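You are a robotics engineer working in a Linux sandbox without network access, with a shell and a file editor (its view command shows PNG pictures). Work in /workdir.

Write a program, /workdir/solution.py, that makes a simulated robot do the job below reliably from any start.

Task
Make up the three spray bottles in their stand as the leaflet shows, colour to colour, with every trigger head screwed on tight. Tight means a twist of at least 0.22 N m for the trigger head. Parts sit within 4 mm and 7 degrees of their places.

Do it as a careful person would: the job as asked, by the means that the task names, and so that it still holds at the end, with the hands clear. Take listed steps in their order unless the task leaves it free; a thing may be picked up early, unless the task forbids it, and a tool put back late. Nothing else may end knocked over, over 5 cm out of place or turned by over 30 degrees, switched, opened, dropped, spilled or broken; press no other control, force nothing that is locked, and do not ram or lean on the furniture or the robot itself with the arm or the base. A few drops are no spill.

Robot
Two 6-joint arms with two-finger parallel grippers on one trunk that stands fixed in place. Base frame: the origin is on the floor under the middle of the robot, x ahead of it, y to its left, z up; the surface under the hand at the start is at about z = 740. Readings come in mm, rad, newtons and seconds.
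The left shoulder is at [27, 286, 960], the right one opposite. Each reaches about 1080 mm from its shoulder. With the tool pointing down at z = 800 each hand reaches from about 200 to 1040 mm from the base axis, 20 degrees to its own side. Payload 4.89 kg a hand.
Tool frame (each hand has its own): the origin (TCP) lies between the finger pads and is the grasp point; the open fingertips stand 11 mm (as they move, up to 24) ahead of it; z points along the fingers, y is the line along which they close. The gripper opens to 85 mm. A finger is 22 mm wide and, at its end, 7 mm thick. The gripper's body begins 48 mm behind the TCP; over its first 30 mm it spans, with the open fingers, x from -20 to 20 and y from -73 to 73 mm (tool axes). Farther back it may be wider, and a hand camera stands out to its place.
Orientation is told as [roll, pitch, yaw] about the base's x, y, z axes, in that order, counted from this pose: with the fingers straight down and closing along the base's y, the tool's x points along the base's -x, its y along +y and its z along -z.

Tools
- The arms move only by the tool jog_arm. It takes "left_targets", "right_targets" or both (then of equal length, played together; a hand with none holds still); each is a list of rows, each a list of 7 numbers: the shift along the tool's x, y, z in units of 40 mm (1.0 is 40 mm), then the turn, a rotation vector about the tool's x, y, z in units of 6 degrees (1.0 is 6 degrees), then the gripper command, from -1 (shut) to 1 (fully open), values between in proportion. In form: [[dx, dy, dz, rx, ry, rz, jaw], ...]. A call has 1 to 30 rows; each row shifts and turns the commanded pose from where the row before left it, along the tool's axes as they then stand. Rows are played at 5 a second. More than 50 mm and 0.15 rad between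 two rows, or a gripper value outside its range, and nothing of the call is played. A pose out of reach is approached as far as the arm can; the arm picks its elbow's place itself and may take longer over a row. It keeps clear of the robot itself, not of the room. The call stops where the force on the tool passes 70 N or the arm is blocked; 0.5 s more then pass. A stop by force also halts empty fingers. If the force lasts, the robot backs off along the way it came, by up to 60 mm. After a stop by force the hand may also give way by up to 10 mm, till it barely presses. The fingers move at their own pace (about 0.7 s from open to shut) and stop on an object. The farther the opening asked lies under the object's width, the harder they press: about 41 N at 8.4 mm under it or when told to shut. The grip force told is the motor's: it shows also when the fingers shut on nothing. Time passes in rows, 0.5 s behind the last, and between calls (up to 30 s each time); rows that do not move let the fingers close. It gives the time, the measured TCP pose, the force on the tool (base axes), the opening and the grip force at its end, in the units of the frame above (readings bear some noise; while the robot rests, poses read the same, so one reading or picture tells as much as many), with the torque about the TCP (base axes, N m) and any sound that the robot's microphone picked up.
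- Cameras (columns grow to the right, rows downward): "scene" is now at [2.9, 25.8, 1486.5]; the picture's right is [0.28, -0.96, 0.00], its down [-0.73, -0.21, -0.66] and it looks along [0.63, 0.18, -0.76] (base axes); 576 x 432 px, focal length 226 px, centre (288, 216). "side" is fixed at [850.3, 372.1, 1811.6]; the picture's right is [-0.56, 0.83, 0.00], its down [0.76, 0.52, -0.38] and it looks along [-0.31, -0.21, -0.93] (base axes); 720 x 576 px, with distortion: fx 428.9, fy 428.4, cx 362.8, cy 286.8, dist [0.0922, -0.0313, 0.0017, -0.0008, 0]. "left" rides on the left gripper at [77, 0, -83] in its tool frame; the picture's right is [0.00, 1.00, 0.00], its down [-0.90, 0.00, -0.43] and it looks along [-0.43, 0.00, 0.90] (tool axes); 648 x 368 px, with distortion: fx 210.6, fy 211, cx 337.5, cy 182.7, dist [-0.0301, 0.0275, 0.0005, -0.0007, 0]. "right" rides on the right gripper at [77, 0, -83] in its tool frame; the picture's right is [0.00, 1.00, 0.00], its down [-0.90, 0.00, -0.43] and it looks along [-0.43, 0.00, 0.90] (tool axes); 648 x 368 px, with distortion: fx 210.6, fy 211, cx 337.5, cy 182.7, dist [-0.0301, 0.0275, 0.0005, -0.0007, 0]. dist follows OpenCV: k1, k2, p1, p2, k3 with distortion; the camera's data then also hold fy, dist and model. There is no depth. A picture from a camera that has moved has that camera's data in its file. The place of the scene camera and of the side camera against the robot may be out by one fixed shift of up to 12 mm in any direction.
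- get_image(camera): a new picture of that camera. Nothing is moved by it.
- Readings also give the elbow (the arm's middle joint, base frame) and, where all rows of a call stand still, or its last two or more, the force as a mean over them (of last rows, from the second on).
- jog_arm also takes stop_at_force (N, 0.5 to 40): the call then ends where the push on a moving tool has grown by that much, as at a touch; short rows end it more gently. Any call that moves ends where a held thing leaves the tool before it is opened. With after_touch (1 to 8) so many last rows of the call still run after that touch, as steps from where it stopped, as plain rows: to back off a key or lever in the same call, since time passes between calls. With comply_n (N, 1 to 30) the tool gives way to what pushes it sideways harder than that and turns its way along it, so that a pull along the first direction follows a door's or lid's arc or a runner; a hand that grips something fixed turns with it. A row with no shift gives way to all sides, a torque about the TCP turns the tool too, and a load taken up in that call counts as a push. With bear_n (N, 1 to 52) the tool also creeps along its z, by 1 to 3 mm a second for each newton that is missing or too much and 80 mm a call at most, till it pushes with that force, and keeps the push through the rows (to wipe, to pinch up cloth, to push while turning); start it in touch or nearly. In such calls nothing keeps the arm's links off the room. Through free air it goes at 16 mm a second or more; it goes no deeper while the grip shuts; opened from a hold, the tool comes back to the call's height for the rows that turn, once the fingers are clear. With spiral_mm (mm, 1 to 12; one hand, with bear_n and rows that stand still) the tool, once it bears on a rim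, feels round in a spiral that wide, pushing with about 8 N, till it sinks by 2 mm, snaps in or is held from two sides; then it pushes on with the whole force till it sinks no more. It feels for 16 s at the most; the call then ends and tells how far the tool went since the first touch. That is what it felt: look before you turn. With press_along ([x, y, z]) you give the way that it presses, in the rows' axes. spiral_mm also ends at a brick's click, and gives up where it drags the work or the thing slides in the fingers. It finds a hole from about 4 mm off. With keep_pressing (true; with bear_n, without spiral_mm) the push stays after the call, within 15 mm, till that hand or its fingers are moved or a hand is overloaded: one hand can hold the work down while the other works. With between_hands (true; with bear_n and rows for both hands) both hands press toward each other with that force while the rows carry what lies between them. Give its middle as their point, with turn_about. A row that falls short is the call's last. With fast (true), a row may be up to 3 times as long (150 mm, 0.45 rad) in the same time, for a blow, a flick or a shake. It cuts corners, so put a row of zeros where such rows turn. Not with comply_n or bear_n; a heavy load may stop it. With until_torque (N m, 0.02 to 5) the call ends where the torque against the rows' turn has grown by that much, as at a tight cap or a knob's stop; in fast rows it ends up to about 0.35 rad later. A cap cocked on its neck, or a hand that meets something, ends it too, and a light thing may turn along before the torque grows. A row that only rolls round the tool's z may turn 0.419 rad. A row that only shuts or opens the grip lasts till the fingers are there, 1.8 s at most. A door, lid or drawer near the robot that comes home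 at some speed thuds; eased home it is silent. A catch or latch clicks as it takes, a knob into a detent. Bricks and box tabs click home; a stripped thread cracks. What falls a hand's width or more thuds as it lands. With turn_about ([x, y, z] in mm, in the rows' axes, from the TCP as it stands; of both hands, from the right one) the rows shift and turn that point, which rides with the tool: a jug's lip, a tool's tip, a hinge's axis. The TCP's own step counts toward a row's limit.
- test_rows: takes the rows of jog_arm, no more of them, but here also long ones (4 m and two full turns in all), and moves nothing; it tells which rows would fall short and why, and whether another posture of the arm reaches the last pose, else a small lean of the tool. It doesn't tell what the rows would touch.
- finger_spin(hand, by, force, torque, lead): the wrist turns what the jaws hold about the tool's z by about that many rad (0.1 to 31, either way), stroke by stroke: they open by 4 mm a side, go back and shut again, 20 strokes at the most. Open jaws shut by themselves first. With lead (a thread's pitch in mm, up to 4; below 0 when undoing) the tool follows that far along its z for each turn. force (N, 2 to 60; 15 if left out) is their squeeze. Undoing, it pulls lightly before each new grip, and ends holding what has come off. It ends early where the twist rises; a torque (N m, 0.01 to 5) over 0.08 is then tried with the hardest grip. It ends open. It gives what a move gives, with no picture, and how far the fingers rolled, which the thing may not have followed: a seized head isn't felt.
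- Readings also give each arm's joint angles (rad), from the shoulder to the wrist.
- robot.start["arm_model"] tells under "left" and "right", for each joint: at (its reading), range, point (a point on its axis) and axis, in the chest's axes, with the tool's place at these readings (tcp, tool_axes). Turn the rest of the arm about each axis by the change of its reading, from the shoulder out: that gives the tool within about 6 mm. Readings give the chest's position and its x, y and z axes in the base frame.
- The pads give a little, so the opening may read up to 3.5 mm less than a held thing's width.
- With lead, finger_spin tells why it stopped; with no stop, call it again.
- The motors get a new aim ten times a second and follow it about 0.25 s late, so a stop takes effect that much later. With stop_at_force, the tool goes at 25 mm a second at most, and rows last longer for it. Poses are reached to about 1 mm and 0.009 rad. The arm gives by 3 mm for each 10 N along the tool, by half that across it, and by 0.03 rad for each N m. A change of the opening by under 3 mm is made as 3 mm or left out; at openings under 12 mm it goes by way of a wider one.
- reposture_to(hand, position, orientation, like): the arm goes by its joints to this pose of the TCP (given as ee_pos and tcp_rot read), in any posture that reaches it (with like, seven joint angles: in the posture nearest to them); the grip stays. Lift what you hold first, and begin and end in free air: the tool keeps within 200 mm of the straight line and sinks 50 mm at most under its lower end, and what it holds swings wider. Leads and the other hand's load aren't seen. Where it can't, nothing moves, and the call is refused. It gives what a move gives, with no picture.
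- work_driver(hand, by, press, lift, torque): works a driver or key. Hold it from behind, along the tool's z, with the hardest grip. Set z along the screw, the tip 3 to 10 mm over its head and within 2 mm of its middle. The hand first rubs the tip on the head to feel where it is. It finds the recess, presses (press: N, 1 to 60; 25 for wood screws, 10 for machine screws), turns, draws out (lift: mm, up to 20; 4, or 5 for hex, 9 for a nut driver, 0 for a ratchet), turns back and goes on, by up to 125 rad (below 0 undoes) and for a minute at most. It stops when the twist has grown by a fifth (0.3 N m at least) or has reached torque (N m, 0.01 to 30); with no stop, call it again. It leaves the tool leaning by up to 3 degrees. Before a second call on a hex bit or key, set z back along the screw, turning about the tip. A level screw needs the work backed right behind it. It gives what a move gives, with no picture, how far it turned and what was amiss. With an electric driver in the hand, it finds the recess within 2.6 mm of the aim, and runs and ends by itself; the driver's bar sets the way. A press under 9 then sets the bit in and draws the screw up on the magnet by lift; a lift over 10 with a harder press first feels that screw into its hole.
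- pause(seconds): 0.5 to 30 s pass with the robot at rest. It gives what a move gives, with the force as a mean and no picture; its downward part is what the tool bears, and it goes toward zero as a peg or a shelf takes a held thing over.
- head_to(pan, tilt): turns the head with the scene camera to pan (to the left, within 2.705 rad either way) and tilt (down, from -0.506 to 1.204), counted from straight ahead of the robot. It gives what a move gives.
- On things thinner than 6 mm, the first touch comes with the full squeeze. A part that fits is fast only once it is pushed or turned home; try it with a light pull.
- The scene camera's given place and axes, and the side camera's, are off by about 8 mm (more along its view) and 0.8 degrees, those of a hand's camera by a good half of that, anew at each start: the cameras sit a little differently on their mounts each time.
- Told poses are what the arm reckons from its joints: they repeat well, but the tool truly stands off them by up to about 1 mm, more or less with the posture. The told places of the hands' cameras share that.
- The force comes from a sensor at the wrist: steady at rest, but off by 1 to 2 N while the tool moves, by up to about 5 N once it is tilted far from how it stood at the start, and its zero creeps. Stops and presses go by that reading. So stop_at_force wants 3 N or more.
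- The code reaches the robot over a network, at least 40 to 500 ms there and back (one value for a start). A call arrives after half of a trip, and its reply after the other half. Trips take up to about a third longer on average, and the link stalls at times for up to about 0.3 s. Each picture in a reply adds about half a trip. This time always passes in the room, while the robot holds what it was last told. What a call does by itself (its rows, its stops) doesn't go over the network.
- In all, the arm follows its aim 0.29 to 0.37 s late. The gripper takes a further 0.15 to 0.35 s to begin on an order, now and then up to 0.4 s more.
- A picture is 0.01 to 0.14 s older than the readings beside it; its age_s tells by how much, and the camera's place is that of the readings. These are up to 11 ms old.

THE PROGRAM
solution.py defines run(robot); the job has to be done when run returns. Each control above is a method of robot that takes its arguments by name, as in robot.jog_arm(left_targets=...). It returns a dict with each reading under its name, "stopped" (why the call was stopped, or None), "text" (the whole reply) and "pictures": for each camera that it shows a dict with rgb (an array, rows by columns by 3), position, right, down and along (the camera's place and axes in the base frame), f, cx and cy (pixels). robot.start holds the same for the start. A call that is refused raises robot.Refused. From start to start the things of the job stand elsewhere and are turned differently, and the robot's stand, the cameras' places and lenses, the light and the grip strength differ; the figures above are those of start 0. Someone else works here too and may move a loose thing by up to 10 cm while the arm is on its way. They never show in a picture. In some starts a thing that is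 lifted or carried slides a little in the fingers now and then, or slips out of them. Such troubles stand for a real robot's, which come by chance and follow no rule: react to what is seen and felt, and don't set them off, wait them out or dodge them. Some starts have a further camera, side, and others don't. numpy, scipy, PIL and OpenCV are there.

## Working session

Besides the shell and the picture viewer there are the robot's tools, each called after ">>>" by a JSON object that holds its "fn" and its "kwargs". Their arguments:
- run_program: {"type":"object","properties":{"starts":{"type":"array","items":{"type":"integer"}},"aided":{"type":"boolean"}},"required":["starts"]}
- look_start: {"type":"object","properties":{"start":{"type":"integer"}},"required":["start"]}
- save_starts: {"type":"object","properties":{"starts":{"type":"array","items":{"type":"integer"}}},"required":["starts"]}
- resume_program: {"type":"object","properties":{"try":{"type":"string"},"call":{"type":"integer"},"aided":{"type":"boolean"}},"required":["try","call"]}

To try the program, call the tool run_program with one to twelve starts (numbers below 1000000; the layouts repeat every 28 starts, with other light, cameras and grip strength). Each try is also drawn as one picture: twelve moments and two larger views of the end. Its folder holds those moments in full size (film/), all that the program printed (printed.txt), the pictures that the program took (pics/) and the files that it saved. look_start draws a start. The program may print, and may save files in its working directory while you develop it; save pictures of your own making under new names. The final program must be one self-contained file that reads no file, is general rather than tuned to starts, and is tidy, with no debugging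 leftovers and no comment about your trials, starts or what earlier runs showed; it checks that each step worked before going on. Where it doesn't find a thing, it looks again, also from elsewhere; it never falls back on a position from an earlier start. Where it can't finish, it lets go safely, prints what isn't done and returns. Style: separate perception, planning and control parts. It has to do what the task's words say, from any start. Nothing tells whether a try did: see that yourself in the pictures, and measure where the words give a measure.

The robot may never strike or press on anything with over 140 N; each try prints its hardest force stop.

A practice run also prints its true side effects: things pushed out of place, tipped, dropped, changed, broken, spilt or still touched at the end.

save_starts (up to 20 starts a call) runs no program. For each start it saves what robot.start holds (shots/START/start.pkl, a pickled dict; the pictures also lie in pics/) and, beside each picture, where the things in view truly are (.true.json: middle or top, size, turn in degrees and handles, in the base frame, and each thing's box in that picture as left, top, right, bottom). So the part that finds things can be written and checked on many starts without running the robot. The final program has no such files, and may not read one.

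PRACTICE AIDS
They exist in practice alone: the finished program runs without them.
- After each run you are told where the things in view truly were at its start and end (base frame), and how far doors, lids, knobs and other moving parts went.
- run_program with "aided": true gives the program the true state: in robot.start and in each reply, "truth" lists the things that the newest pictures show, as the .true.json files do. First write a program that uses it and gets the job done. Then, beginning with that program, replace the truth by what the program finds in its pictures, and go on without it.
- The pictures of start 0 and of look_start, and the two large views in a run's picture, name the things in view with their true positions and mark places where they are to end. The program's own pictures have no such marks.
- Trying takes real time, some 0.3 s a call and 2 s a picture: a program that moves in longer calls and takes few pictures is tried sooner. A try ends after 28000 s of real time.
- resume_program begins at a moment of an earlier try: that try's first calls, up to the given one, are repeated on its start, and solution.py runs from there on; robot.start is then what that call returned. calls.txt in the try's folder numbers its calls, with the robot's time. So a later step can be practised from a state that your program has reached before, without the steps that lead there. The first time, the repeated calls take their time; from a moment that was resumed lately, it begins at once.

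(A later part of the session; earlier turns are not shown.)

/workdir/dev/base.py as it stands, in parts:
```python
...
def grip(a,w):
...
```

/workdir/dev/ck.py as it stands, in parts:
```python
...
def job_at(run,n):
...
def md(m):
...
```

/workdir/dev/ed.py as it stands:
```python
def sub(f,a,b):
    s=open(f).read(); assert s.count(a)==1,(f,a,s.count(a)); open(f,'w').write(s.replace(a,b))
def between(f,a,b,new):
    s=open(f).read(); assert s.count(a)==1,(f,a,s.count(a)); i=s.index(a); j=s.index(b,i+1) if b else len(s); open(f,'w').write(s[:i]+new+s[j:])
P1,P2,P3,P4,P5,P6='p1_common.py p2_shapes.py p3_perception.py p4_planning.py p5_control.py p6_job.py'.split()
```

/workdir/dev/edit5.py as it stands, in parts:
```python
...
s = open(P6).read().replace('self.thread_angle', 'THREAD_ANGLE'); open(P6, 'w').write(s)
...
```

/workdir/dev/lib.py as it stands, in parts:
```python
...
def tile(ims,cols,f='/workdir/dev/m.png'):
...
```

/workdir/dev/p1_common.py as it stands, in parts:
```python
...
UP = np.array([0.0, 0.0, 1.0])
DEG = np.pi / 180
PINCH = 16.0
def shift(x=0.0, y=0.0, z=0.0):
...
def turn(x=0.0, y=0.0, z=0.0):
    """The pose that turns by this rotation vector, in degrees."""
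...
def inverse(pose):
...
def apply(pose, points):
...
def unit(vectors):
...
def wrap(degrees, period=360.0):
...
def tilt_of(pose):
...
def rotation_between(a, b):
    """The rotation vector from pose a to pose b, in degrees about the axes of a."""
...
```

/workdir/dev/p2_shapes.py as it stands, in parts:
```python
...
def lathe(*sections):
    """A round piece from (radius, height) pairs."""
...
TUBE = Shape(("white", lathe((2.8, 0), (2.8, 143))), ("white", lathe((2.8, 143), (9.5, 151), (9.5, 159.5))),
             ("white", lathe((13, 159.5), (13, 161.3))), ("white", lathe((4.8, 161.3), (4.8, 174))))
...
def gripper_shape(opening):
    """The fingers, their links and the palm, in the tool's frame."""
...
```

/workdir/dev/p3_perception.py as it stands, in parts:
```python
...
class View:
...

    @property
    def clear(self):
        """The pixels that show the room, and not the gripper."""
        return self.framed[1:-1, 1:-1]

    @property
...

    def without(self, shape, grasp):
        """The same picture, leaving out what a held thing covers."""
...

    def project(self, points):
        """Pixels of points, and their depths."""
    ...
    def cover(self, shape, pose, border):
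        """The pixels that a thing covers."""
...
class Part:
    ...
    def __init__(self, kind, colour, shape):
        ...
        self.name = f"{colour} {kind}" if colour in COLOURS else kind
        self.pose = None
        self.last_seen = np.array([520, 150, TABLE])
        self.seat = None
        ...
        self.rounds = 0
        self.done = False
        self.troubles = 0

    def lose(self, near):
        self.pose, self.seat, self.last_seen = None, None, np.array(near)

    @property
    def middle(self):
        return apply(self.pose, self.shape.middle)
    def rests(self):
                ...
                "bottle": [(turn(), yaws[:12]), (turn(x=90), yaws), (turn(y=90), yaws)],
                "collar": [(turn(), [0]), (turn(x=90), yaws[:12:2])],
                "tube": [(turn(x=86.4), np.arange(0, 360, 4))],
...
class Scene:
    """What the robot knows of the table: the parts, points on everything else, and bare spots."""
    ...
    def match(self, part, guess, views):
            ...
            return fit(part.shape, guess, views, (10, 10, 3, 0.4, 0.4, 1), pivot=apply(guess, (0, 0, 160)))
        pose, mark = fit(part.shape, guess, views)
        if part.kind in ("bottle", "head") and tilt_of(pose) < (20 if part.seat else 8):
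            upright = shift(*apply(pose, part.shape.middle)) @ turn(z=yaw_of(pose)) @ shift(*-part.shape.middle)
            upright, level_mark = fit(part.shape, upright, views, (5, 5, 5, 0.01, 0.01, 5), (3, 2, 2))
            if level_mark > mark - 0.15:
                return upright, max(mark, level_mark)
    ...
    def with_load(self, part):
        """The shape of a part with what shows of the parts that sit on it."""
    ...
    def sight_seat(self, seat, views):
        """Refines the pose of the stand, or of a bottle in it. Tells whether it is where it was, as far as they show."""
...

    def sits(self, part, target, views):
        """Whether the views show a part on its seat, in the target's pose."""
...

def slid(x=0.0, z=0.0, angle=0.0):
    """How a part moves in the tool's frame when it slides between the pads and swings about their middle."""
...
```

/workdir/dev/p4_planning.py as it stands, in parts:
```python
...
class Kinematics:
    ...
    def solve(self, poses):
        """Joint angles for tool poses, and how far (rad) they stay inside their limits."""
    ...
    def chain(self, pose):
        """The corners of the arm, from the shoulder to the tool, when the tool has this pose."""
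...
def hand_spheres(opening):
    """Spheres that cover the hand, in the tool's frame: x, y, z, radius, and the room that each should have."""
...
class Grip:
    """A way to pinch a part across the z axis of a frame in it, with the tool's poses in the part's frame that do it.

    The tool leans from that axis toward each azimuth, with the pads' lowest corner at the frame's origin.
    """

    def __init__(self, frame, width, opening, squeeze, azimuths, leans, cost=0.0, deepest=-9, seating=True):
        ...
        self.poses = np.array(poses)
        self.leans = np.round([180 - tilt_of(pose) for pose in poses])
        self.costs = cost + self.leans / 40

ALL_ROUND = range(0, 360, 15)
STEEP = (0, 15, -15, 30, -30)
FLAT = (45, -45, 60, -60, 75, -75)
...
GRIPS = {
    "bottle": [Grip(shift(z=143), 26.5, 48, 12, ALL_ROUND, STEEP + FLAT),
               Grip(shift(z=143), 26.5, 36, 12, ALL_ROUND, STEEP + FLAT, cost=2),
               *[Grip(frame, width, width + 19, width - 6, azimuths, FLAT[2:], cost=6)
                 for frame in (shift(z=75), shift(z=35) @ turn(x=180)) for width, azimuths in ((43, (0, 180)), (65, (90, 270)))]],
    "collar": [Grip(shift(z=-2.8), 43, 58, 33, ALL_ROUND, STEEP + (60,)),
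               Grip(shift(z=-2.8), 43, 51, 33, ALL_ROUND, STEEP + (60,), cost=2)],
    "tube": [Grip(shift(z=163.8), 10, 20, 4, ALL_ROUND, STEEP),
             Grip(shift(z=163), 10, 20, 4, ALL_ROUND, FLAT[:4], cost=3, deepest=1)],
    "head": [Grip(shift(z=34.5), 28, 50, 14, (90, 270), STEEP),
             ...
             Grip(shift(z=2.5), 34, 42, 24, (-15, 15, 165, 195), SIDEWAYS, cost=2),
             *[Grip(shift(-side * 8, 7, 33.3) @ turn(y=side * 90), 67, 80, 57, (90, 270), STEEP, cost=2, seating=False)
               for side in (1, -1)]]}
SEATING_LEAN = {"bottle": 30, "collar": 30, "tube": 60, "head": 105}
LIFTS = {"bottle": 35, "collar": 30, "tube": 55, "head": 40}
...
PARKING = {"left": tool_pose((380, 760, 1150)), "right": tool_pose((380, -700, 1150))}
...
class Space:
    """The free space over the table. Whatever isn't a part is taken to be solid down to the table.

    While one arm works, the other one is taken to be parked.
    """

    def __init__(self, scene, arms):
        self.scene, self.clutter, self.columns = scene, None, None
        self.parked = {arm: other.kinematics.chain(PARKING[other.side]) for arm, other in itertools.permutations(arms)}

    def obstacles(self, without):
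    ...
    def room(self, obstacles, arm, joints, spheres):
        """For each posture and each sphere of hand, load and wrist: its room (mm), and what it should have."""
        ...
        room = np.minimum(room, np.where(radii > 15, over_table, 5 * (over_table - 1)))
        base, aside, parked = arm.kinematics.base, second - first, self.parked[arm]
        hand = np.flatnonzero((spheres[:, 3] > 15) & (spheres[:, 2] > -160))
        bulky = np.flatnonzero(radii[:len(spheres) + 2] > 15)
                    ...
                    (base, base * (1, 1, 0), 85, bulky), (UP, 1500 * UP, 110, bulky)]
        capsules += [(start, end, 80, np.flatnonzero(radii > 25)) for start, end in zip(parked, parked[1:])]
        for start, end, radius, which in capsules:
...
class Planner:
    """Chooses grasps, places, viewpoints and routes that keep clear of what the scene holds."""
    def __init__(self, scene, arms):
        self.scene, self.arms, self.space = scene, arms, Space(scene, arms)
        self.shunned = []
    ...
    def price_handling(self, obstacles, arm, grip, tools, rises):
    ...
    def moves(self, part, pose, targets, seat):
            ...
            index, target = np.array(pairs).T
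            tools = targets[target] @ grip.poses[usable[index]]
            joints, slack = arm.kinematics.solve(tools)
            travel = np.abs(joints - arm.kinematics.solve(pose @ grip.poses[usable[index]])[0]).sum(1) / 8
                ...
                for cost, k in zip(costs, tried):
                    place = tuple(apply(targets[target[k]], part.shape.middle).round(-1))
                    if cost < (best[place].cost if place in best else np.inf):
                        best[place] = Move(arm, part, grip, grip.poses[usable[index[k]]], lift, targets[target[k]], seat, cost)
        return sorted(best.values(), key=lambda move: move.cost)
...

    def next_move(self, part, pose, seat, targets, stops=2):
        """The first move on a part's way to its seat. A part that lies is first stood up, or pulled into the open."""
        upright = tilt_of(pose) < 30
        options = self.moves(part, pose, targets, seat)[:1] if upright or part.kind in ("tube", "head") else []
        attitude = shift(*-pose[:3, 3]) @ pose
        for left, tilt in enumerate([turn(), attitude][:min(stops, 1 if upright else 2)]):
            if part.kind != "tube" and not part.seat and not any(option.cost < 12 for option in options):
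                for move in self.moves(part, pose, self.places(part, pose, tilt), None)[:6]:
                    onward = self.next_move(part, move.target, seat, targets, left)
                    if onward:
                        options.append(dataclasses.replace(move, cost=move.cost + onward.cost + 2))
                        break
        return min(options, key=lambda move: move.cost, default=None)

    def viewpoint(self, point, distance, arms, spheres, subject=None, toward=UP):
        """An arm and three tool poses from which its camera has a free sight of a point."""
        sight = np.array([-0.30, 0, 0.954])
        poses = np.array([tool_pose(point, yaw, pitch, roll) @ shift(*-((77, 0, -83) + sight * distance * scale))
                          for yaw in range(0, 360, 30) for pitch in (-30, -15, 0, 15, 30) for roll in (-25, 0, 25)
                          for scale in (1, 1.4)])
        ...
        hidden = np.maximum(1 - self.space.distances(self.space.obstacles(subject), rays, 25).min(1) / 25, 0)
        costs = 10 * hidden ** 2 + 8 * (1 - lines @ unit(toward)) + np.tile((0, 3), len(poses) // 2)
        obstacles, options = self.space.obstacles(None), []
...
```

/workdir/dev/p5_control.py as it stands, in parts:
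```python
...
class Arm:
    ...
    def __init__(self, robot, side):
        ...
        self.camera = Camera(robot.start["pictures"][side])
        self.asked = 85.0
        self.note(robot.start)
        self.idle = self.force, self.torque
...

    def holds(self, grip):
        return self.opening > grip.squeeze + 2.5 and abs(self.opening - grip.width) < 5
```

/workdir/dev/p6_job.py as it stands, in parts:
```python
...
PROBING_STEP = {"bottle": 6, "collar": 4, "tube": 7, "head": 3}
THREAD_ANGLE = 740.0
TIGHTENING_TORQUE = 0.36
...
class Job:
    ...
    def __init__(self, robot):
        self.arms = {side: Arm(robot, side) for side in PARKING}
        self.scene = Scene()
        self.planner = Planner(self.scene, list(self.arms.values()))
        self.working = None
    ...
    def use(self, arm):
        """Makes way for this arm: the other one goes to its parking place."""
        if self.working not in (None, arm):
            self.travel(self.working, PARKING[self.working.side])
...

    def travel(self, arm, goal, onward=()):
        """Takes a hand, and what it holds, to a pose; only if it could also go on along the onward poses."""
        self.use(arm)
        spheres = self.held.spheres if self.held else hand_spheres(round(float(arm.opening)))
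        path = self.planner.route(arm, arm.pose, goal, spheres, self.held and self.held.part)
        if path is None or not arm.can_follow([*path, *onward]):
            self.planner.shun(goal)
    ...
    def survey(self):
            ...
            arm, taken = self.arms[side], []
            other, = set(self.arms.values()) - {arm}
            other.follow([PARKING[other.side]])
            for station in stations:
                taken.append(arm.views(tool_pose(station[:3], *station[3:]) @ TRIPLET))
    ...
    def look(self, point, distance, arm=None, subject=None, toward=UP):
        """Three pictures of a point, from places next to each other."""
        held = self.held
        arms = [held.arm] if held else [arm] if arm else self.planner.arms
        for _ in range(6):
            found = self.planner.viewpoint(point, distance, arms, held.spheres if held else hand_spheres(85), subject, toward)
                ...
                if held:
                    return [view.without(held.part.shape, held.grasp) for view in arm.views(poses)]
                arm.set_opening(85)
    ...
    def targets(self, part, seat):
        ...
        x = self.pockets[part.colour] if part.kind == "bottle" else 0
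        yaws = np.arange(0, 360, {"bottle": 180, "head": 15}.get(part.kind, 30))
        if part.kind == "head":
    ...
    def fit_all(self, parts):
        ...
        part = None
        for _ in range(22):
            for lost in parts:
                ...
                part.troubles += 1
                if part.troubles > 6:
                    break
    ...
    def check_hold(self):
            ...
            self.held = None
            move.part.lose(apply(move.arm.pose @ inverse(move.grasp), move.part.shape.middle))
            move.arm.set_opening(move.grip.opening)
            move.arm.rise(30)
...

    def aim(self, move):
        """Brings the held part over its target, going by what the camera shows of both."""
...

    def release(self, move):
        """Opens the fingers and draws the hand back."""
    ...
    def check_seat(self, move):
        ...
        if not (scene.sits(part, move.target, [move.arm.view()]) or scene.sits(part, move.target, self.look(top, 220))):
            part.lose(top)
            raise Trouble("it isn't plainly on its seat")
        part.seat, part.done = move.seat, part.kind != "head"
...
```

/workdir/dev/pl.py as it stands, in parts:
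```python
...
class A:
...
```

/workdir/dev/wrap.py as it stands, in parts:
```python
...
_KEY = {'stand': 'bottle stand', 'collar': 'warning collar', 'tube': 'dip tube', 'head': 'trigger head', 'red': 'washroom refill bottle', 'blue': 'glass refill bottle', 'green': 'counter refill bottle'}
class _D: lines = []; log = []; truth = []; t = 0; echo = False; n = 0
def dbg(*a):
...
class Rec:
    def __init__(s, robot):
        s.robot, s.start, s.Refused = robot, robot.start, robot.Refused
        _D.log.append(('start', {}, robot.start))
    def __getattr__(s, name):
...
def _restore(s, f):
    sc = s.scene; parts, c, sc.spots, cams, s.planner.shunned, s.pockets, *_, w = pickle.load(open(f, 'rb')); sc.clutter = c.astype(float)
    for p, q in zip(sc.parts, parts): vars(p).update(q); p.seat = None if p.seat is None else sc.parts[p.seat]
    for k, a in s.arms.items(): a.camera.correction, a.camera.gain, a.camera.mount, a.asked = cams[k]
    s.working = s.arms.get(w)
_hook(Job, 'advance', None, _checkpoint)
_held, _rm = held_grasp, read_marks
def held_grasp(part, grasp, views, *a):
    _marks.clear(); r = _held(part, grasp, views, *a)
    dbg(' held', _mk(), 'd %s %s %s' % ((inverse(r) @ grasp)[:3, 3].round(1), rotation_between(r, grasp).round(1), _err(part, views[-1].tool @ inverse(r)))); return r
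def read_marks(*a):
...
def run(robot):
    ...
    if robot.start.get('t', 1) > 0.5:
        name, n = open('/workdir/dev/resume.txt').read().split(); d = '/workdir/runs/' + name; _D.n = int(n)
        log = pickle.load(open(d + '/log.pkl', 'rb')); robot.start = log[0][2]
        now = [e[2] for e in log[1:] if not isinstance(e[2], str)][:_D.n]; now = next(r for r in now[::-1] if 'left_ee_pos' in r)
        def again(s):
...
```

View /workdir/dev/m.png

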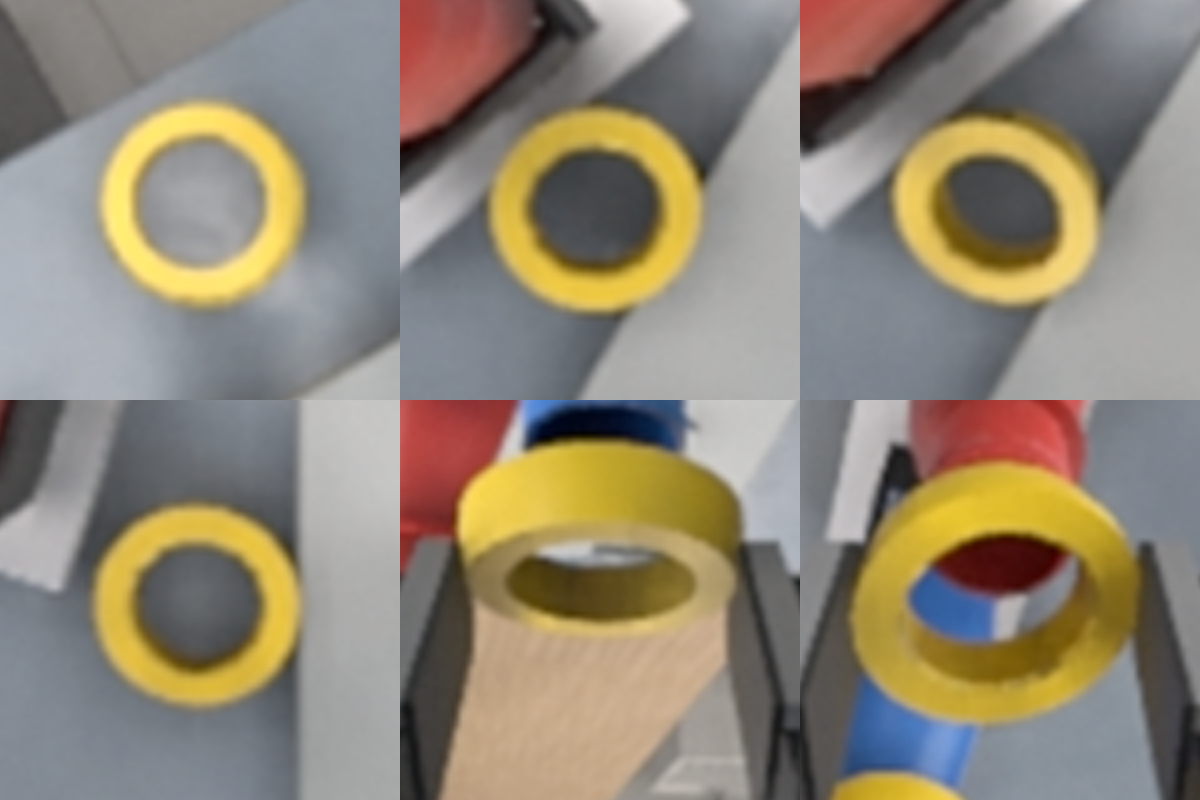

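```bash
cd /workdir/dev; cat > /tmp/e.py <<'E'
import sys; sys.path.insert(0,'/workdir/dev')
from ed import *
between(P3,"    def without(self, shape, grasp):","    def project(self, points):",'''    def without(self, shape, pose):
        """The same picture, leaving out what a thing in this pose covers."""
        view = copy.copy(self)
        view.framed = np.pad(self.clear & ~self.cover(shape, pose, 3), 1)
        return view

    def told_in(self, frame):
        """The same picture, with all poses told in this frame."""
        view = copy.copy(self)
        view.tool, view.pose, view.matrix = inverse(frame) @ self.tool, inverse(frame) @ self.pose, self.matrix @ frame
        view.eye = view.pose[:3, 3]
        return view

''')
between(P3,"def slid(x=0.0",None,'''def held_grasp(part, grasp, views, squash=1.0):
    """The tool's pose in the frame of the part that it holds: as it was, unless the views plainly show a slide.

    The views are told in the tool's frame. The squash is the share of its width that the fingers leave to the part.
    """
    pressed, held = np.diag([1, squash, 1, 1]), inverse(grasp)
    axes = np.column_stack([np.cross((0, 1, 0), held[:3, 2]), (0, 1, 0), held[:3, 2]])

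    def trial(drop, swing, play):
        guess = shift(z=PINCH) @ turn(y=swing) @ shift(z=-PINCH) @ held @ shift(z=-drop)
        pose, mark = fit(part.shape, pressed @ guess, views, play, (8, 6, 4, 3, 2, 2, 2), axes, (0, 0, PINCH))
        return inverse(pose @ inverse(pressed @ guess) @ guess), mark

    drops, step, play = {"bottle": ((0, 12), 7, (0.5, 0.3, 3, 0.3, 4, 0.5)), "collar": ((0, 6), 12, (2, 0.3, 3, 0.3, 6, 0.5)),
                         "tube": ((0,), 3, (1, 0.5, 2, 1, 3, 0.5)), "head": ((0, 10, 20), 10, (3, 0.3, 4, 0.3, 6, 0.5))}[part.kind]
    swings = np.arange(-(30 // step), 30 // step + 1) * step
    kept, mark = trial(0, 0, (0.2, 0.2, 0.2, 0.1, 0.2, 0.3))
    moved, better = max((trial(drop, swing, play) for drop in drops for swing in swings), key=lambda result: result[1])
    return moved if better > max(mark + 0.12, Scene.FAIR[part.kind] + 0.1) else kept
''')
sub(P3,'''    def sits(self, part, target, views):''','''    def frame_shown(self, seat, views):
        """The base frame as views from the other arm show it, going by a seat: the arms don't agree to the millimetre."""
        pose, mark = fit(self.with_load(seat), seat.pose, views, (3, 3, 0.2, 0.05, 0.05, 0.05), axes=views[0].pose[:3, :3])
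        return pose @ inverse(seat.pose) if mark > 0.3 else np.eye(4)

    def sits(self, part, target, views):''')
sub(P3,'''"collar": [(turn(), [0]), (turn(x=90), yaws[:12:2])],''','''"collar": [(turn(), [0]), (turn(x=90), yaws[::2])],''')
sub(P3,'''        pose, mark = fit(part.shape, guess, views)
        if part.kind in ("bottle"''','''        pose, mark = fit(part.shape, guess, views)
        if part.kind == "collar" and part.dropped:
            ways = [(pose, mark), fit(part.shape, pose @ turn(x=180), views)]
            return max(ways, key=lambda way: way[1] - 0.025 * way[0][2, 2])
        if part.kind in ("bottle"''')
sub(P3,'''        self.done = False
        self.troubles = 0

    def lose(self, near):
        self.pose, self.seat, self.last_seen = None, None, np.array(near)
''','''        self.done = False
        self.dropped = False
        self.troubles = 0

    def lose(self, near, dropped=False):
        self.pose, self.seat, self.last_seen = None, None, np.array(near)
        self.dropped |= dropped
''')

# planning
sub(P4,'''    While one arm works, the other one is taken to be parked.
    """

    def __init__(self, scene, arms):
        self.scene, self.clutter, self.columns = scene, None, None
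        self.parked = {arm: other.kinematics.chain(PARKING[other.side]) for arm, other in itertools.permutations(arms)}
''','''    While one arm moves, the other one is taken to be parked, unless it holds something.
    """

    def __init__(self, scene):
        self.scene, self.clutter, self.columns = scene, None, None
''')
sub(P4,'''        base, aside, parked = arm.kinematics.base, second - first, self.parked[arm]
''','''        base, aside = arm.kinematics.base, second - first
        other = arm.other.kinematics.chain(arm.other.pose if arm.other.gripping else PARKING[arm.other.side])
''')
sub(P4,"capsules += [(start, end, 80, np.flatnonzero(radii > 25)) for start, end in zip(parked, parked[1:])]",
"capsules += [(start, end, 80, np.flatnonzero(radii > 12)) for start, end in zip(other, other[1:])]")
sub(P4,"scene, arms, Space(scene, arms)","scene, arms, Space(scene)")
sub(P4,'''    def viewpoint(self, point, distance, arms, spheres, subject=None, toward=UP):
        """An arm and three tool poses from which its camera has a free sight of a point."""
''','''    def viewpoint(self, point, distance, arms, spheres, subject, toward):
        """An arm and three tool poses from which its camera has a free sight of a point, from near one of some directions."""
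        toward = unit(np.reshape(toward, (-1, 3)))
        pitches = (-30, -15, 0, 15, 30) if toward[0, 2] > 0.6 else (-60, -45, -30, -15, 45, 60)
''')
sub(P4,"for pitch in (-30, -15, 0, 15, 30) for roll","for pitch in pitches for roll")
sub(P4,"8 * (1 - lines @ unit(toward))","8 * (1 - (lines @ toward.T).max(1))")
sub(P4,'''               Grip(shift(z=-2.8), 43, 51, 33, ALL_ROUND, STEEP + (60,), cost=2)],''','''               Grip(shift(z=-2.8), 43, 51, 33, ALL_ROUND, STEEP + (60,), cost=2),
               Grip(shift(z=2.8) @ turn(x=180), 43, 55, 33, ALL_ROUND, STEEP + FLAT, cost=1)],''')
sub(P4,'''             Grip(shift(z=163), 10, 20, 4, ALL_ROUND, FLAT[:4], cost=3, deepest=1)],''','''             Grip(shift(z=163), 10, 20, 4, ALL_ROUND, FLAT[:4], cost=3, deepest=1),
             Grip(shift(z=163), 10, 20, 4, ALL_ROUND, (75, -75, 88, -88), cost=4, deepest=-5)],''')
sub(P4,'''SEATING_LEAN = {"bottle": 30, "collar": 30, "tube": 60, "head": 105}''','''SEATING_LEAN = {"bottle": 30, "collar": 105, "tube": 90, "head": 105}''')

# control
sub(P5,'''        self.asked = 85.0
''','''        self.other = None
        self.asked = 85.0
''')
sub(P5,'''    def holds(self, grip):''','''    @property
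    def gripping(self):
        return self.opening > self.asked + 2.5

    def holds(self, grip):''')
sub(P5,"return self.opening > grip.squeeze + 2.5 and abs","return self.gripping and abs")

# job
sub(P6,'''        self.scene = Scene()
''','''        for arm, other in itertools.permutations(self.arms.values()):
            arm.other = other
        self.scene = Scene()
''')
sub(P6,'''        """Makes way for this arm: the other one goes to its parking place."""
        if self.working not in (None, arm):''','''        """Makes way for this arm: the other one goes to its parking place, unless it holds something."""
        if self.working not in (None, arm) and not self.working.gripping:''')
sub(P6,'''        spheres = self.held.spheres if self.held else hand_spheres(round(float(arm.opening)))
        path = self.planner.route(arm, arm.pose, goal, spheres, self.held and self.held.part)
''','''        held = self.held_by(arm)
        spheres = held.spheres if held else hand_spheres(round(float(arm.opening)))
        path = self.planner.route(arm, arm.pose, goal, spheres, held and held.part)
''')
sub(P6,'''    def travel(self, arm, goal''','''    def held_by(self, arm):
        return self.held if self.held and self.held.arm is arm else None

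    def travel(self, arm, goal''')
sub(P6,'''            other, = set(self.arms.values()) - {arm}
            other.follow([PARKING[other.side]])
''','''            arm.other.follow([PARKING[arm.other.side]])
''')
sub(P6,'''        held = self.held
        arms = [held.arm] if held else [arm] if arm else self.planner.arms
''','''        arms = [arm] if arm else [self.held.arm] if self.held else self.planner.arms
        held = self.held_by(arms[0])
''')
sub(P6,"return [view.without(held.part.shape, held.grasp) for view in arm.views(poses)]","return held.masked(arm.views(poses))")
sub(P4,'''    @property
    def hover(self):''','''    def masked(self, views):
        """Views from the holding hand, leaving out what the part covers."""
        return [view.without(self.part.shape, view.tool @ inverse(self.grasp)) for view in views]

    @property
    def hover(self):''')
sub(P6,"move.part.shape.middle))\n            move.arm.set_opening","move.part.shape.middle), dropped=True)\n            move.arm.set_opening")
sub(P6,"            part.lose(top)\n","            part.lose(top, dropped=True)\n")
between(P6,"    def aim(self, move):","    def release(self, move):",'''    def approach(self, move):
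        """Brings the held part high over its target. Gives views of both."""
        arm, resting = move.arm, move.target @ move.grasp
        high, low = (shift(z=move.hover + room) @ resting for room in (SLIDING_ROOM[move.part.kind], 0))
        for way in [[self.planner.peek(move, high), high]] * (move.seat is not None) + [[high], [low]]:
            with contextlib.suppress(Blocked):
                self.travel(arm, way[0], [*way[1:], resting])
                views = arm.views(way)
                self.check_hold()
                return views
        raise Blocked("no way there")

    def inspect(self, move):
        """Has the other hand's camera look from the side how the part lies between the fingers."""
        arm, part = move.arm, move.part
        part.pose = arm.pose @ inverse(move.grasp)
        sides = [side * arm.pose[:3, 1] + 0.5 * UP for side in (1, -1)]
        with contextlib.suppress(Blocked):
            views = self.look(part.middle - 20 * UP, 260, arm.other, part, sides)
            views = [view.without(gripper_shape(move.grip.width), arm.pose) for view in views]
            tool = self.scene.frame_shown(move.seat, views) @ arm.pose
            move.grasp = held_grasp(part, move.grasp, [view.told_in(tool) for view in views])
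        self.use(arm)

    def aim(self, move, warily):
        """Brings the held part just over its target, going by what the cameras show of both."""
        arm, part, seat = move.arm, move.part, move.seat
        plain = part.kind in ("bottle", "collar")
        for _ in range(3):
            views = self.approach(move)
            if plain:
                squash = min((arm.opening + 0.2) / move.grip.width, 1) if part.kind == "bottle" else 1
                move.grasp = held_grasp(part, move.grasp, [view.told_in(view.tool) for view in views], squash)
            if not seat:
                break
            on_seat = inverse(seat.pose) @ move.target
            moved = not self.scene.sight_seat(seat, move.masked(views)) and self.find_stand() > 5
            move.target = seat.pose @ on_seat
            if not moved:
                break
        else:
            raise Trouble("its seat isn't where it was")
        if not arm.is_at(views[-1].tool, 5, 2):
            self.travel(arm, views[-1].tool)
        if seat and (warily or not plain):
            self.inspect(move)
        arrived = arm.follow([shift(z=move.hover) @ move.target @ move.grasp], stop_at_force=10)
        self.check_hold()
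        if not arrived:
            raise Trouble("it can't be brought over its place")

    def put(self, move):
        """Lowers the held part till it rests on its target; where it meets a rim, it is tried all round that place."""
        arm, kind = move.arm, move.part.kind
        slack = DROPS_IN_FROM[kind] if move.seat else 11
        rings = [apply(shift(), lathe((radius * PROBING_STEP[kind], 0))[first::5][:6]) for radius, first in ((1, 0), (1.75, 2))]
        rounds = [[offset] for offset in rings[0]] if kind == "tube" else rings
        for attempt, offsets in enumerate([[], []] + rounds * (move.seat is not None)):
            self.aim(move, attempt > 0)
            resting_tool = move.target @ move.grasp
            for x, y, _ in offsets if len(offsets) else [np.zeros(3)]:
                if x or y:
                    arm.follow([shift(x, y, move.hover) @ resting_tool])
                arm.feel_to(shift(x, y, -3) @ resting_tool)
                self.check_hold()
                if arm.pose[2, 3] < resting_tool[2, 3] + slack:
                    return
                arm.rise(resting_tool[2, 3] + move.hover - arm.pose[2, 3])
        raise Trouble("it doesn't go in")

''')
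sub(P6,"THREAD_ANGLE = 740.0",'''SLIDING_ROOM = {"bottle": 20, "collar": 6, "tube": 0, "head": 28}
THREAD_ANGLE = 740.0''')
sub('wrap.py',"""dbg(' held', _mk(), 'd %s %s %s' % ((inverse(r) @ grasp)[:3, 3].round(1), rotation_between(r, grasp).round(1), _err(part, views[-1].tool @ inverse(r)))); return r""",
"""dbg(' held', _mk(), 'd %s %s %s' % ((inverse(r) @ grasp)[:3, 3].round(1), rotation_between(r, grasp).round(1), _err(part, _D.job.held.arm.pose @ inverse(r))))
    _D.log.append(('held', {'n': _D.n, 'kind': part.kind, 'colour': part.colour, 'grasp': grasp, 'tool': _D.job.held.arm.pose, 'seat': _D.job.held.seat and _D.job.held.seat.pose, 'views': [v.pose for v in views], 'a': a}, 'note')); return r""")
sub('wrap.py',"_hook(Job, 'advance', None, _checkpoint)","""_hook(Job, 'advance', None, _checkpoint)
_hook(Job, '__init__', lambda r, s, *a: setattr(_D, 'job', s))
_hook(Scene, 'frame_shown', lambda r, s, p, v: dbg(' frame', _mk(), (apply(r, p.pose[:3, 3]) - p.pose[:3, 3]).round(1), 'sight', v[0].pose[:3, 2], 'y', _D.job.held.arm.pose[:3, 1]), _clear)""")
E
python3 /tmp/e.py; ls ../runs/024_start54/ck* | sed 's/.*ck_//' | sort -n | tr '\n' ' '; ls ../runs/024_start50/ck* | sed 's/.*ck_//' | sort -n | tr '\n' ' '; cat build.sh pl.py
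```

```text
124.pkl 154.pkl 184.pkl 215.pkl 247.pkl 296.pkl 317.pkl 349.pkl 386.pkl 408.pkl 495.pkl 520.pkl 120.pkl 151.pkl 184.pkl 215.pkl 253.pkl 288.pkl 319.pkl 352.pkl 384.pkl 415.pkl 457.pkl 558.pkl 565.pkl 573.pkl 580.pkl 588.pkl 595.pkl #!/bin/sh
# ./build.sh -> clean solution ; ./build.sh dev -> with recording wrapper
cd /workdir/dev; cat p[0-9]_*.py > ../solution.py; [ "$1" = dev ] && cat wrap.py >> ../solution.py
python -m py_compile ../solution.py && wc -l ../solution.py; rm -rf ../__pycache__
from lib import *
class A:
    def __init__(s,side,st):
        s.side=side; s.kinematics=Kinematics(st['arm_model'][side],np.array(st['chest position'])); s.pose=tool_pose((380,760 if side=='left' else -700,1150))
def setup(r):
    st=pickle.load(open(f'../shots/{r[9:]}/start.pkl','rb')); S=Scene(); P,S.clutter,S.spots=pickle.load(open(f'../runs/{r}/scene.pkl','rb'))
    for p,q in zip(S.parts,P): p.pose=q
    S.sift_clutter()
    return S,Planner(S,[A(s,st) for s in ('left','right')])
def md(m):
    if m is None: return 'NONE'
    k=GRIPS[m.part.kind].index(m.grip)
    return '%s g%d L%d c%.1f%s%s'%(m.arm.side[0],k,180-tilt_of(m.grasp),m.cost,' ->%s'%m.target[:2,3].round().astype(int) if not m.seat else '',' SLIDE' if len(m.lift)>1 else '')
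if __name__=='__main__':
  for r in RUNS[int(sys.argv[1])::2]:
    S,P=setup(r); print('==',r); t0=time.time()
    def do(part,seat,targets):
        o=[]; t=time.time()
        for k in range(4):
            m=P.next_move(part,part.pose,seat,np.array(targets)); o.append(md(m))
            if m is None: break
            a=m.arm; vp=P.viewpoint((part.pose@m.grasp)[:3,3],200,[a],hand_spheres(85),part)
            if vp is None: o.append('NOVIEW')
            else:
                r1=P.route(a,a.pose,vp[1][0],hand_spheres(85)); r2=P.route(a,vp[1][2],part.pose@m.grasp@shift(z=-80),hand_spheres(m.grip.opening))
                hv=shift(z=m.hover)@m.target@m.grasp; pk=P.peek(m,hv)
                r3=P.route(a,shift(*m.lift[-1])@part.pose@m.grasp,pk,m.spheres,part)
                o.append('/'.join('NOROUTE' if x is None else str(len(x)) for x in (r1,r2,r3))); a.pose=m.target@m.grasp@shift(z=-80)
            part.pose=m.target
            if m.seat: break
        part.pose=targets[0]; part.seat=seat; print(' ',part.name,' '.join(o),'%.0fs'%(time.time()-t),end=';')
    B=list(S.bottles.values())
    for b,x in zip(B,POCKETS): do(b,S.stand,[S.stand.pose@shift(x,0,13)@turn(z=a) for a in (0,180)])
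    for b,c in zip(B,S.collars): do(c,b,[b.pose@shift(z=146)@turn(z=a) for a in range(0,360,30)])
    for b,c in zip(B[::-1],sorted(S.tubes,key=lambda t:t.pose[0,3])[::-1]): do(c,b,[b.pose@shift(z=13.3)@turn(z=a) for a in range(0,360,30)])
    for b,c in zip(B,S.heads.values()): do(c,b,[b.pose@shift(z=159.7)@turn(z=-30-a) for a in range(0,360,15)]); c.pose=shift(*c.pose[:3,3])@turn(z=yaw_of(b.pose)); print("on",md(P.next_move(c,c.pose,b,c.pose[None])),end="")
    print()
```

```bash
cd /workdir/dev; cat > /tmp/e.py <<'E'
import sys; sys.path.insert(0,'/workdir/dev')
from ed import *
sub(P4,"self.costs = cost + self.leans / 40","self.costs = cost + np.abs(np.tile(leans, len(azimuths))) / 40")
sub(P4,"67, 80, 57, (90, 270), STEEP, cost=2,","67, 80, 57, (90, 270), STEEP, cost=4,")
between(P4,"    def next_move(self","    def viewpoint(self",'''    def next_move(self, part, pose, seat, targets, stops=2):
        """The first move on a part's way to its seat.

        If need be, it is first pulled into the open, and stood up; a collar that lies upside down is stood on its edge.
        """
        upright = tilt_of(pose) < 30
        options = self.moves(part, pose, targets, seat)[:1] if upright or part.kind != "bottle" else []
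        stood_up = turn(x=97.4) if part.kind == "collar" and tilt_of(pose) > 120 else turn()
        for left, tilt in enumerate([stood_up, shift(*-pose[:3, 3]) @ pose][:min(stops, 1 if upright else 2)]):
            stable = part.kind != "tube" or tilt_of(tilt) > 75
            if stable and not part.seat and not any(option.cost < 12 for option in options):
                for move in self.moves(part, pose, self.places(part, pose, tilt), None)[:6]:
                    onward = self.next_move(part, move.target, seat, targets, left)
                    if onward:
                        options.append(dataclasses.replace(move, cost=move.cost + onward.cost + 2))
                        break
        return min(options, key=lambda move: move.cost, default=None)

''')
sub('pl.py',"s.side=side;","s.side=side; s.gripping=False;")
sub('pl.py',"    return S,Planner(S,[A(s,st) for s in ('left','right')])","    a,b=[A(s,st) for s in ('left','right')]; a.other,b.other=b,a\n    return S,Planner(S,[a,b])")
sub('pl.py',"hand_spheres(85),part)","hand_spheres(85),part,UP)")
E
python3 /tmp/e.py; cat > t3.py <<'E'
from ck import *
def chain(j,part):
    for seat in j.seats(part):
        p0=part.pose; o=[]; t=time.time()
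        for k in range(4):
            m=j.plan(part,seat); o.append(md(m)+(' tilt%.0f'%tilt_of(m.target) if m else ''))
            if m is None or m.seat: break
            part.pose=m.target
        part.pose=p0; print(part.name,seat.name,o,'%.0fs'%(time.time()-t))
j,L=job_at('024_start54',520); c=[c for c in j.scene.collars if not c.done][0]; print(c.pose[:3,3]); c.pose=shift(517,239,746)@turn(x=180); chain(j,c)
c.pose=shift(488,241,753)@turn(z=93)@turn(x=156); chain(j,c)
j,L=job_at('024_start50',565); c=[c for c in j.scene.tubes if not c.done][0]; chain(j,c)
E
OMP_NUM_THREADS=1 python3 t3.py
```

```text
[493.79 239.56 751.96]
collar red bottle ['NONE'] 33s
collar red bottle ['l g2 L150 c12.8 ->[486 322] tilt156', 'r g2 L164 c8.9 ->[486 -56] tilt97', 'l g0 L59 c2.7 tilt0'] 16s
tube blue bottle ['NONE'] 1s
```

```bash
cd /workdir/dev; cat > t3.py <<'E'
from ck import *
def diag(j,part,gi,top=4):
    P=j.planner; ob=P.space.obstacles(part); g=GRIPS[part.kind][gi]
    for arm in j.arms.values():
        tools=part.pose@g.poses; joints,sl=arm.kinematics.solve(tools); ok=np.flatnonzero((sl>0)&(tools[:,2,2]<0))
        sp=hand_spheres(g.opening); room,w=P.space.room(ob,arm,joints[ok],sp); o=np.argsort(-room.min(1))[:top]
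        c=P.price_handling(ob,arm,g,tools[ok],[30*UP])
        print(arm.side,gi,len(ok),[(int(g.leans[ok[i]]),round(room[i].min(),1),int(room[i].argmin()),round(c[i],1)) for i in o], 'best %.1f'%c.min())
if __name__=='__main__':
  j,L=job_at('024_start54',520); c=[c for c in j.scene.collars if not c.done][0]; c.pose=shift(517,239,746)@turn(x=180); diag(j,c,2)
  cl=j.scene.clutter; n=cl[np.linalg.norm(cl[:,:2]-(517,239),axis=1)<40]; print(len(n),np.percentile(n[:,2],[10,50,90,100]))
  j,L=job_at('024_start50',565); c=[c for c in j.scene.tubes if not c.done][0]; diag(j,c,1); diag(j,c,2); print(c.pose, apply(c.pose,(0,0,168)))
  v=L.view(565); tile([full(v,[(TUBE,c.pose)],2)],1)
E
OMP_NUM_THREADS=1 python3 t3.py
```

```text
left 2 232 [(150, np.float64(21.6), 6, np.float64(0.0)), (165, np.float64(19.6), 21, np.float64(0.0)), (150, np.float64(18.9), 46, np.float64(0.0)), (135, np.float64(18.6), 36, np.float64(0.0))] best 0.0
right 2 187 [(165, np.float64(19.6), 21, np.float64(2.6)), (165, np.float64(11.6), 21, np.float64(9.0)), (150, np.float64(7.8), 6, np.float64(inf)), (150, np.float64(7.8), 21, np.float64(inf))] best 0.2
92 [746.26 748.27 751.07 757.79]
left 1 25 [(60, np.float64(-14.5), 40, np.float64(inf)), (60, np.float64(-15.5), 48, np.float64(inf)), (60, np.float64(-19.6), 9, np.float64(inf)), (60, np.float64(-24.4), 52, np.float64(inf))] best infTraceback (most recent call last):
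  File "/workdir/dev/t3.py", line 12, in <module>
    j,L=job_at('024_start50',565); c=[c for c in j.scene.tubes if not c.done][0]; diag(j,c,1); diag(j,c,2); print(c.pose, apply(c.pose,(0,0,168)))
                                                                                  ~~~~^^^^^^^
  File "/workdir/dev/t3.py", line 8, in diag
    print(arm.side,gi,len(ok),[(int(g.leans[ok[i]]),round(room[i].min(),1),int(room[i].argmin()),round(c[i],1)) for i in o], 'best %.1f'%c.min())
                                                                                                                                         ~~~~~^^
    return umr_minimum(a, axis, None, out, keepdims, initial, where)
ValueError: zero-size array to reduction operation minimum which has no identity
```

View /workdir/dev/m.png

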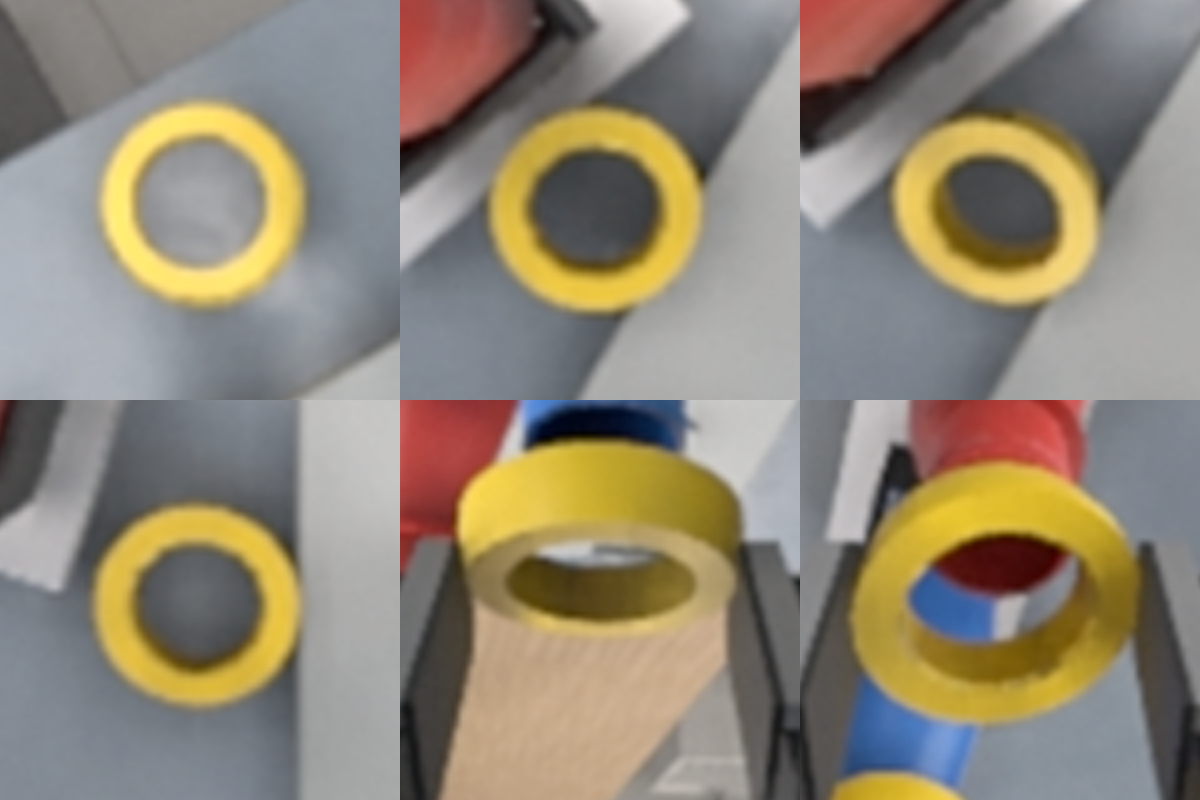

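```bash
cd /workdir/dev; cat > /tmp/e.py <<'E'
import sys; sys.path.insert(0,'/workdir/dev')
from ed import *
sub(P4,'''    The tool leans from that axis toward each azimuth, with the pads' lowest corner at the frame's origin.
''','''    The tool leans from that axis toward each azimuth, with the pads' lowest corner at the frame's origin.
    For each pose, a spin turns a round part about its axis such that the tool leans toward +x.
''')
sub(P4,'''        self.leans = np.round(''','''        aside = np.where(np.cross(self.poses[:, :3, 1], UP)[:, None] @ self.poses[:, :3, 2:3] > 1e-6, -1, 1)[:, 0] * self.poses[:, :3, 1]
        self.spins = np.array([turn(z=np.arctan2(x, y) / DEG) for x, y, _ in aside])
        self.leans = np.round(''')
sub(P4,'''            tools = targets[target] @ grip.poses[usable[index]]
''','''            goals = targets[target] @ grip.spins[usable[index]] if part.round else targets[target]
            tools = goals @ grip.poses[usable[index]]
''')
sub(P4,"place = tuple(apply(targets[target[k]], part.shape.middle).round(-1))","place = tuple(apply(goals[k], part.shape.middle).round(-1))")
sub(P4,"lift, targets[target[k]], seat, cost)","lift, goals[k], seat, cost)")
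sub(P4,'''        stood_up = turn(x=97.4) if part.kind == "collar" and tilt_of(pose) > 120 else turn()
        for left, tilt in enumerate([stood_up, shift(*-pose[:3, 3]) @ pose][:min(stops, 1 if upright else 2)]):
''','''        stood_up = turn(y=-97.4) if part.kind == "collar" and tilt_of(pose) > 120 else turn()
        as_it_lies = turn(y=-tilt_of(pose)) if part.round else shift(*-pose[:3, 3]) @ pose
        for left, tilt in enumerate([stood_up, as_it_lies][:min(stops, 1 if upright else 2)]):
''')
sub(P3,'''        self.pose = None
        self.last_seen''','''        self.round = kind in ("collar", "tube")
        self.pose = None
        self.last_seen''')
sub(P6,'''{"bottle": 180, "head": 15}.get(part.kind, 30))''','''180 if part.kind == "bottle" else 15)''')
E
python3 /tmp/e.py; cat > t3.py <<'E'
from ck import *
def chain(j,part):
    for seat in j.seats(part):
        p0=part.pose; o=[]; t=time.time()
        for k in range(4):
            m=j.plan(part,seat); o.append(md(m)+(' tilt%.0f'%tilt_of(m.target) if m else ''))
            if m is None or m.seat: break
            part.pose=m.target
        part.pose=p0; print(part.name,seat.name,o,'%.0fs'%(time.time()-t))
def diag(j,part,gi,top=4):
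    P=j.planner; ob=P.space.obstacles(part); g=GRIPS[part.kind][gi]
    for arm in j.arms.values():
        tools=part.pose@g.poses; joints,sl=arm.kinematics.solve(tools); ok=np.flatnonzero((sl>0)&(tools[:,2,2]<0))
        if not len(ok): print(arm.side,'unreachable'); continue
        sp=hand_spheres(g.opening); room,w=P.space.room(ob,arm,joints[ok],sp); o=np.argsort(-room.min(1))[:top]
        c=P.price_handling(ob,arm,g,tools[ok],[30*UP])
        print(arm.side,gi,len(ok),[(int(g.leans[ok[i]]),float(round(room[i].min(),1)),int(room[i].argmin()),float(round(c[i],1))) for i in o], 'best %.1f'%c.min())
if __name__=='__main__':
  g=GRIPS['collar'][2]; print((g.spins@g.poses)[[1,2,12,13,40],:3,2])
  j,L=job_at('024_start54',520); c=[c for c in j.scene.collars if not c.done][0]; c.pose=shift(517,239,746)@turn(x=180); chain(j,c)
  j,L=job_at('024_start50',565); c=[c for c in j.scene.tubes if not c.done][0]; diag(j,c,1); diag(j,c,2); print(apply(c.pose,(0,0,168))); chain(j,c)
  v=L.view(565); tile([full(v,[(TUBE,c.pose)],1.5)],1)
E
OMP_NUM_THREADS=1 python3 t3.py
```

```text
[[-0.26  0.    0.97]
 [-0.26 -0.    0.97]
 [-0.26  0.    0.97]
 [-0.26 -0.    0.97]
 [-0.87  0.    0.5 ]]
collar red bottle ['l g2 L164 c8.3 ->[276  70] tilt97', 'r g0 L59 c2.7 tilt0'] 5s
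left 1 25 [(60, -14.5, 40, inf), (60, -15.5, 48, inf), (60, -19.6, 9, inf), (60, -24.4, 52, inf)] best inf
right unreachable
left 2 34 [(88, -6.2, 16, inf), (88, -6.2, 36, inf), (75, -10.8, 38, inf), (88, -11.4, 39, inf)] best inf
right 2 9 [(88, -5.9, 53, inf), (88, -5.9, 53, inf), (88, -6.2, 36, inf), (88, -6.2, 16, inf)] best inf
[773.34 141.17 753.42]
tube blue bottle ['NONE'] 0s
```

View /workdir/dev/m.png

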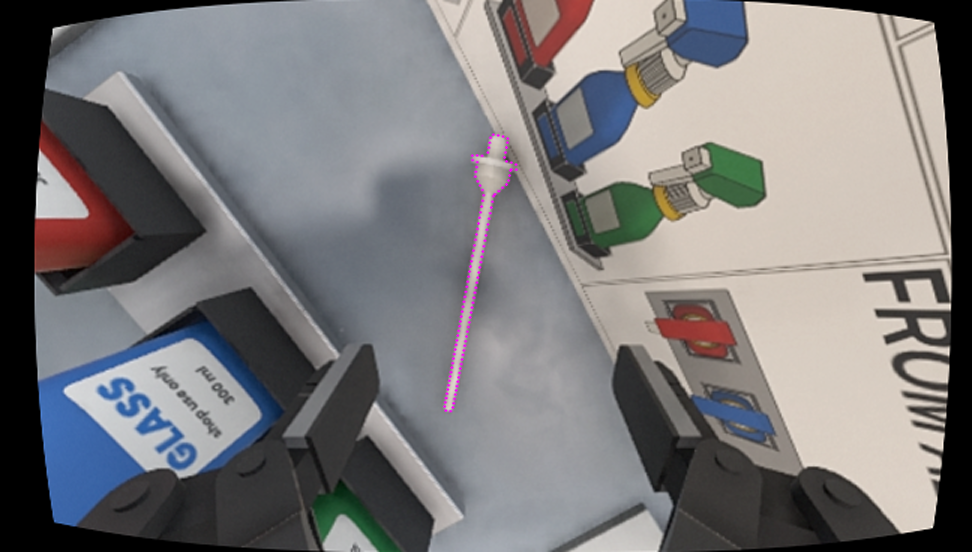

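```bash
cd /workdir/dev; cat > /tmp/e.py <<'E'
import sys; sys.path.insert(0,'/workdir/dev')
from ed import *
sub(P4,'''(75, -75, 88, -88), cost=4, deepest=-5)],''','''(75, -75, 88, -88), cost=4, deepest=-5),
             *[Grip(shift(z=z), 6, 18, 2, ALL_ROUND, (75, -75, 88, -88), cost, -4.5, seating=False) for z, cost in ((118, 4), (80, 5))]],''')
sub(P6,"for _ in range(22):","for _ in range(30):")
sub(P6,"part.troubles > 6","part.troubles > 9")
E
python3 /tmp/e.py; OMP_NUM_THREADS=1 python3 t3.py | tail -1; ./build.sh dev; echo '024_start50 565' > resume.txt; cat >> wrap.py <<'E'
E
python3 - <<'E'
import sys; sys.path.insert(0,'/workdir/dev')
from ed import *
sub('/workdir/dev/wrap.py',"p.seat = None if p.seat is None else sc.parts[p.seat]\n    for k, a in s.arms","p.seat = None if p.seat is None else sc.parts[p.seat]; p.dropped |= p.troubles > 0; p.troubles = 0\n    for k, a in s.arms")
sub('/workdir/dev/wrap.py',"log = pickle.load(open(d + '/log.pkl', 'rb')); robot.start = log[0][2]","log = pickle.load(open(d + '/log.pkl', 'rb')); robot.start = log[0][2]; _D.pre = log[1:]")
sub('/workdir/dev/wrap.py',"now = [e[2] for e in log[1:] if not isinstance(e[2], str)][:_D.n];","_D.pre = [e for e in log[1:] if not isinstance(e[2], str)][:_D.n]; now = [e[2] for e in _D.pre]; open('base.txt', 'w').write(name);")
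sub('/workdir/dev/wrap.py',"        _D.log.append(('start', {}, robot.start))","        _D.log.append(('start', {}, robot.start)); _D.log += _D.pre")
sub('/workdir/dev/wrap.py',"echo = False; n = 0","echo = False; n = 0; pre = []")
E
./build.sh dev
```

```text
tube blue bottle ['r g3 L88 c13.8 ->[653  16] tilt87', 'l g1 L60 c5.2 tilt0'] 6s
2019 ../solution.py
2019 ../solution.py
```

```bash
cd /workdir/dev; python3 - <<'E'
from ed import *
sub('wrap.py',"name, n = open('/workdir/dev/resume.txt').read().split(); d","""def off(line):
            name, n = line.split(); return abs(float(open('/workdir/runs/%s/calls.txt' % name).read().split('\\n' + n + ' ')[1].split()[0]) - robot.start['t'])
        name, n = min(open('/workdir/dev/resume.txt'), key=off).split(); d""")
E
./build.sh dev; printf '024_start50 565\n024_start54 520\n' > resume.txt
```

```text
2021 ../solution.py
```

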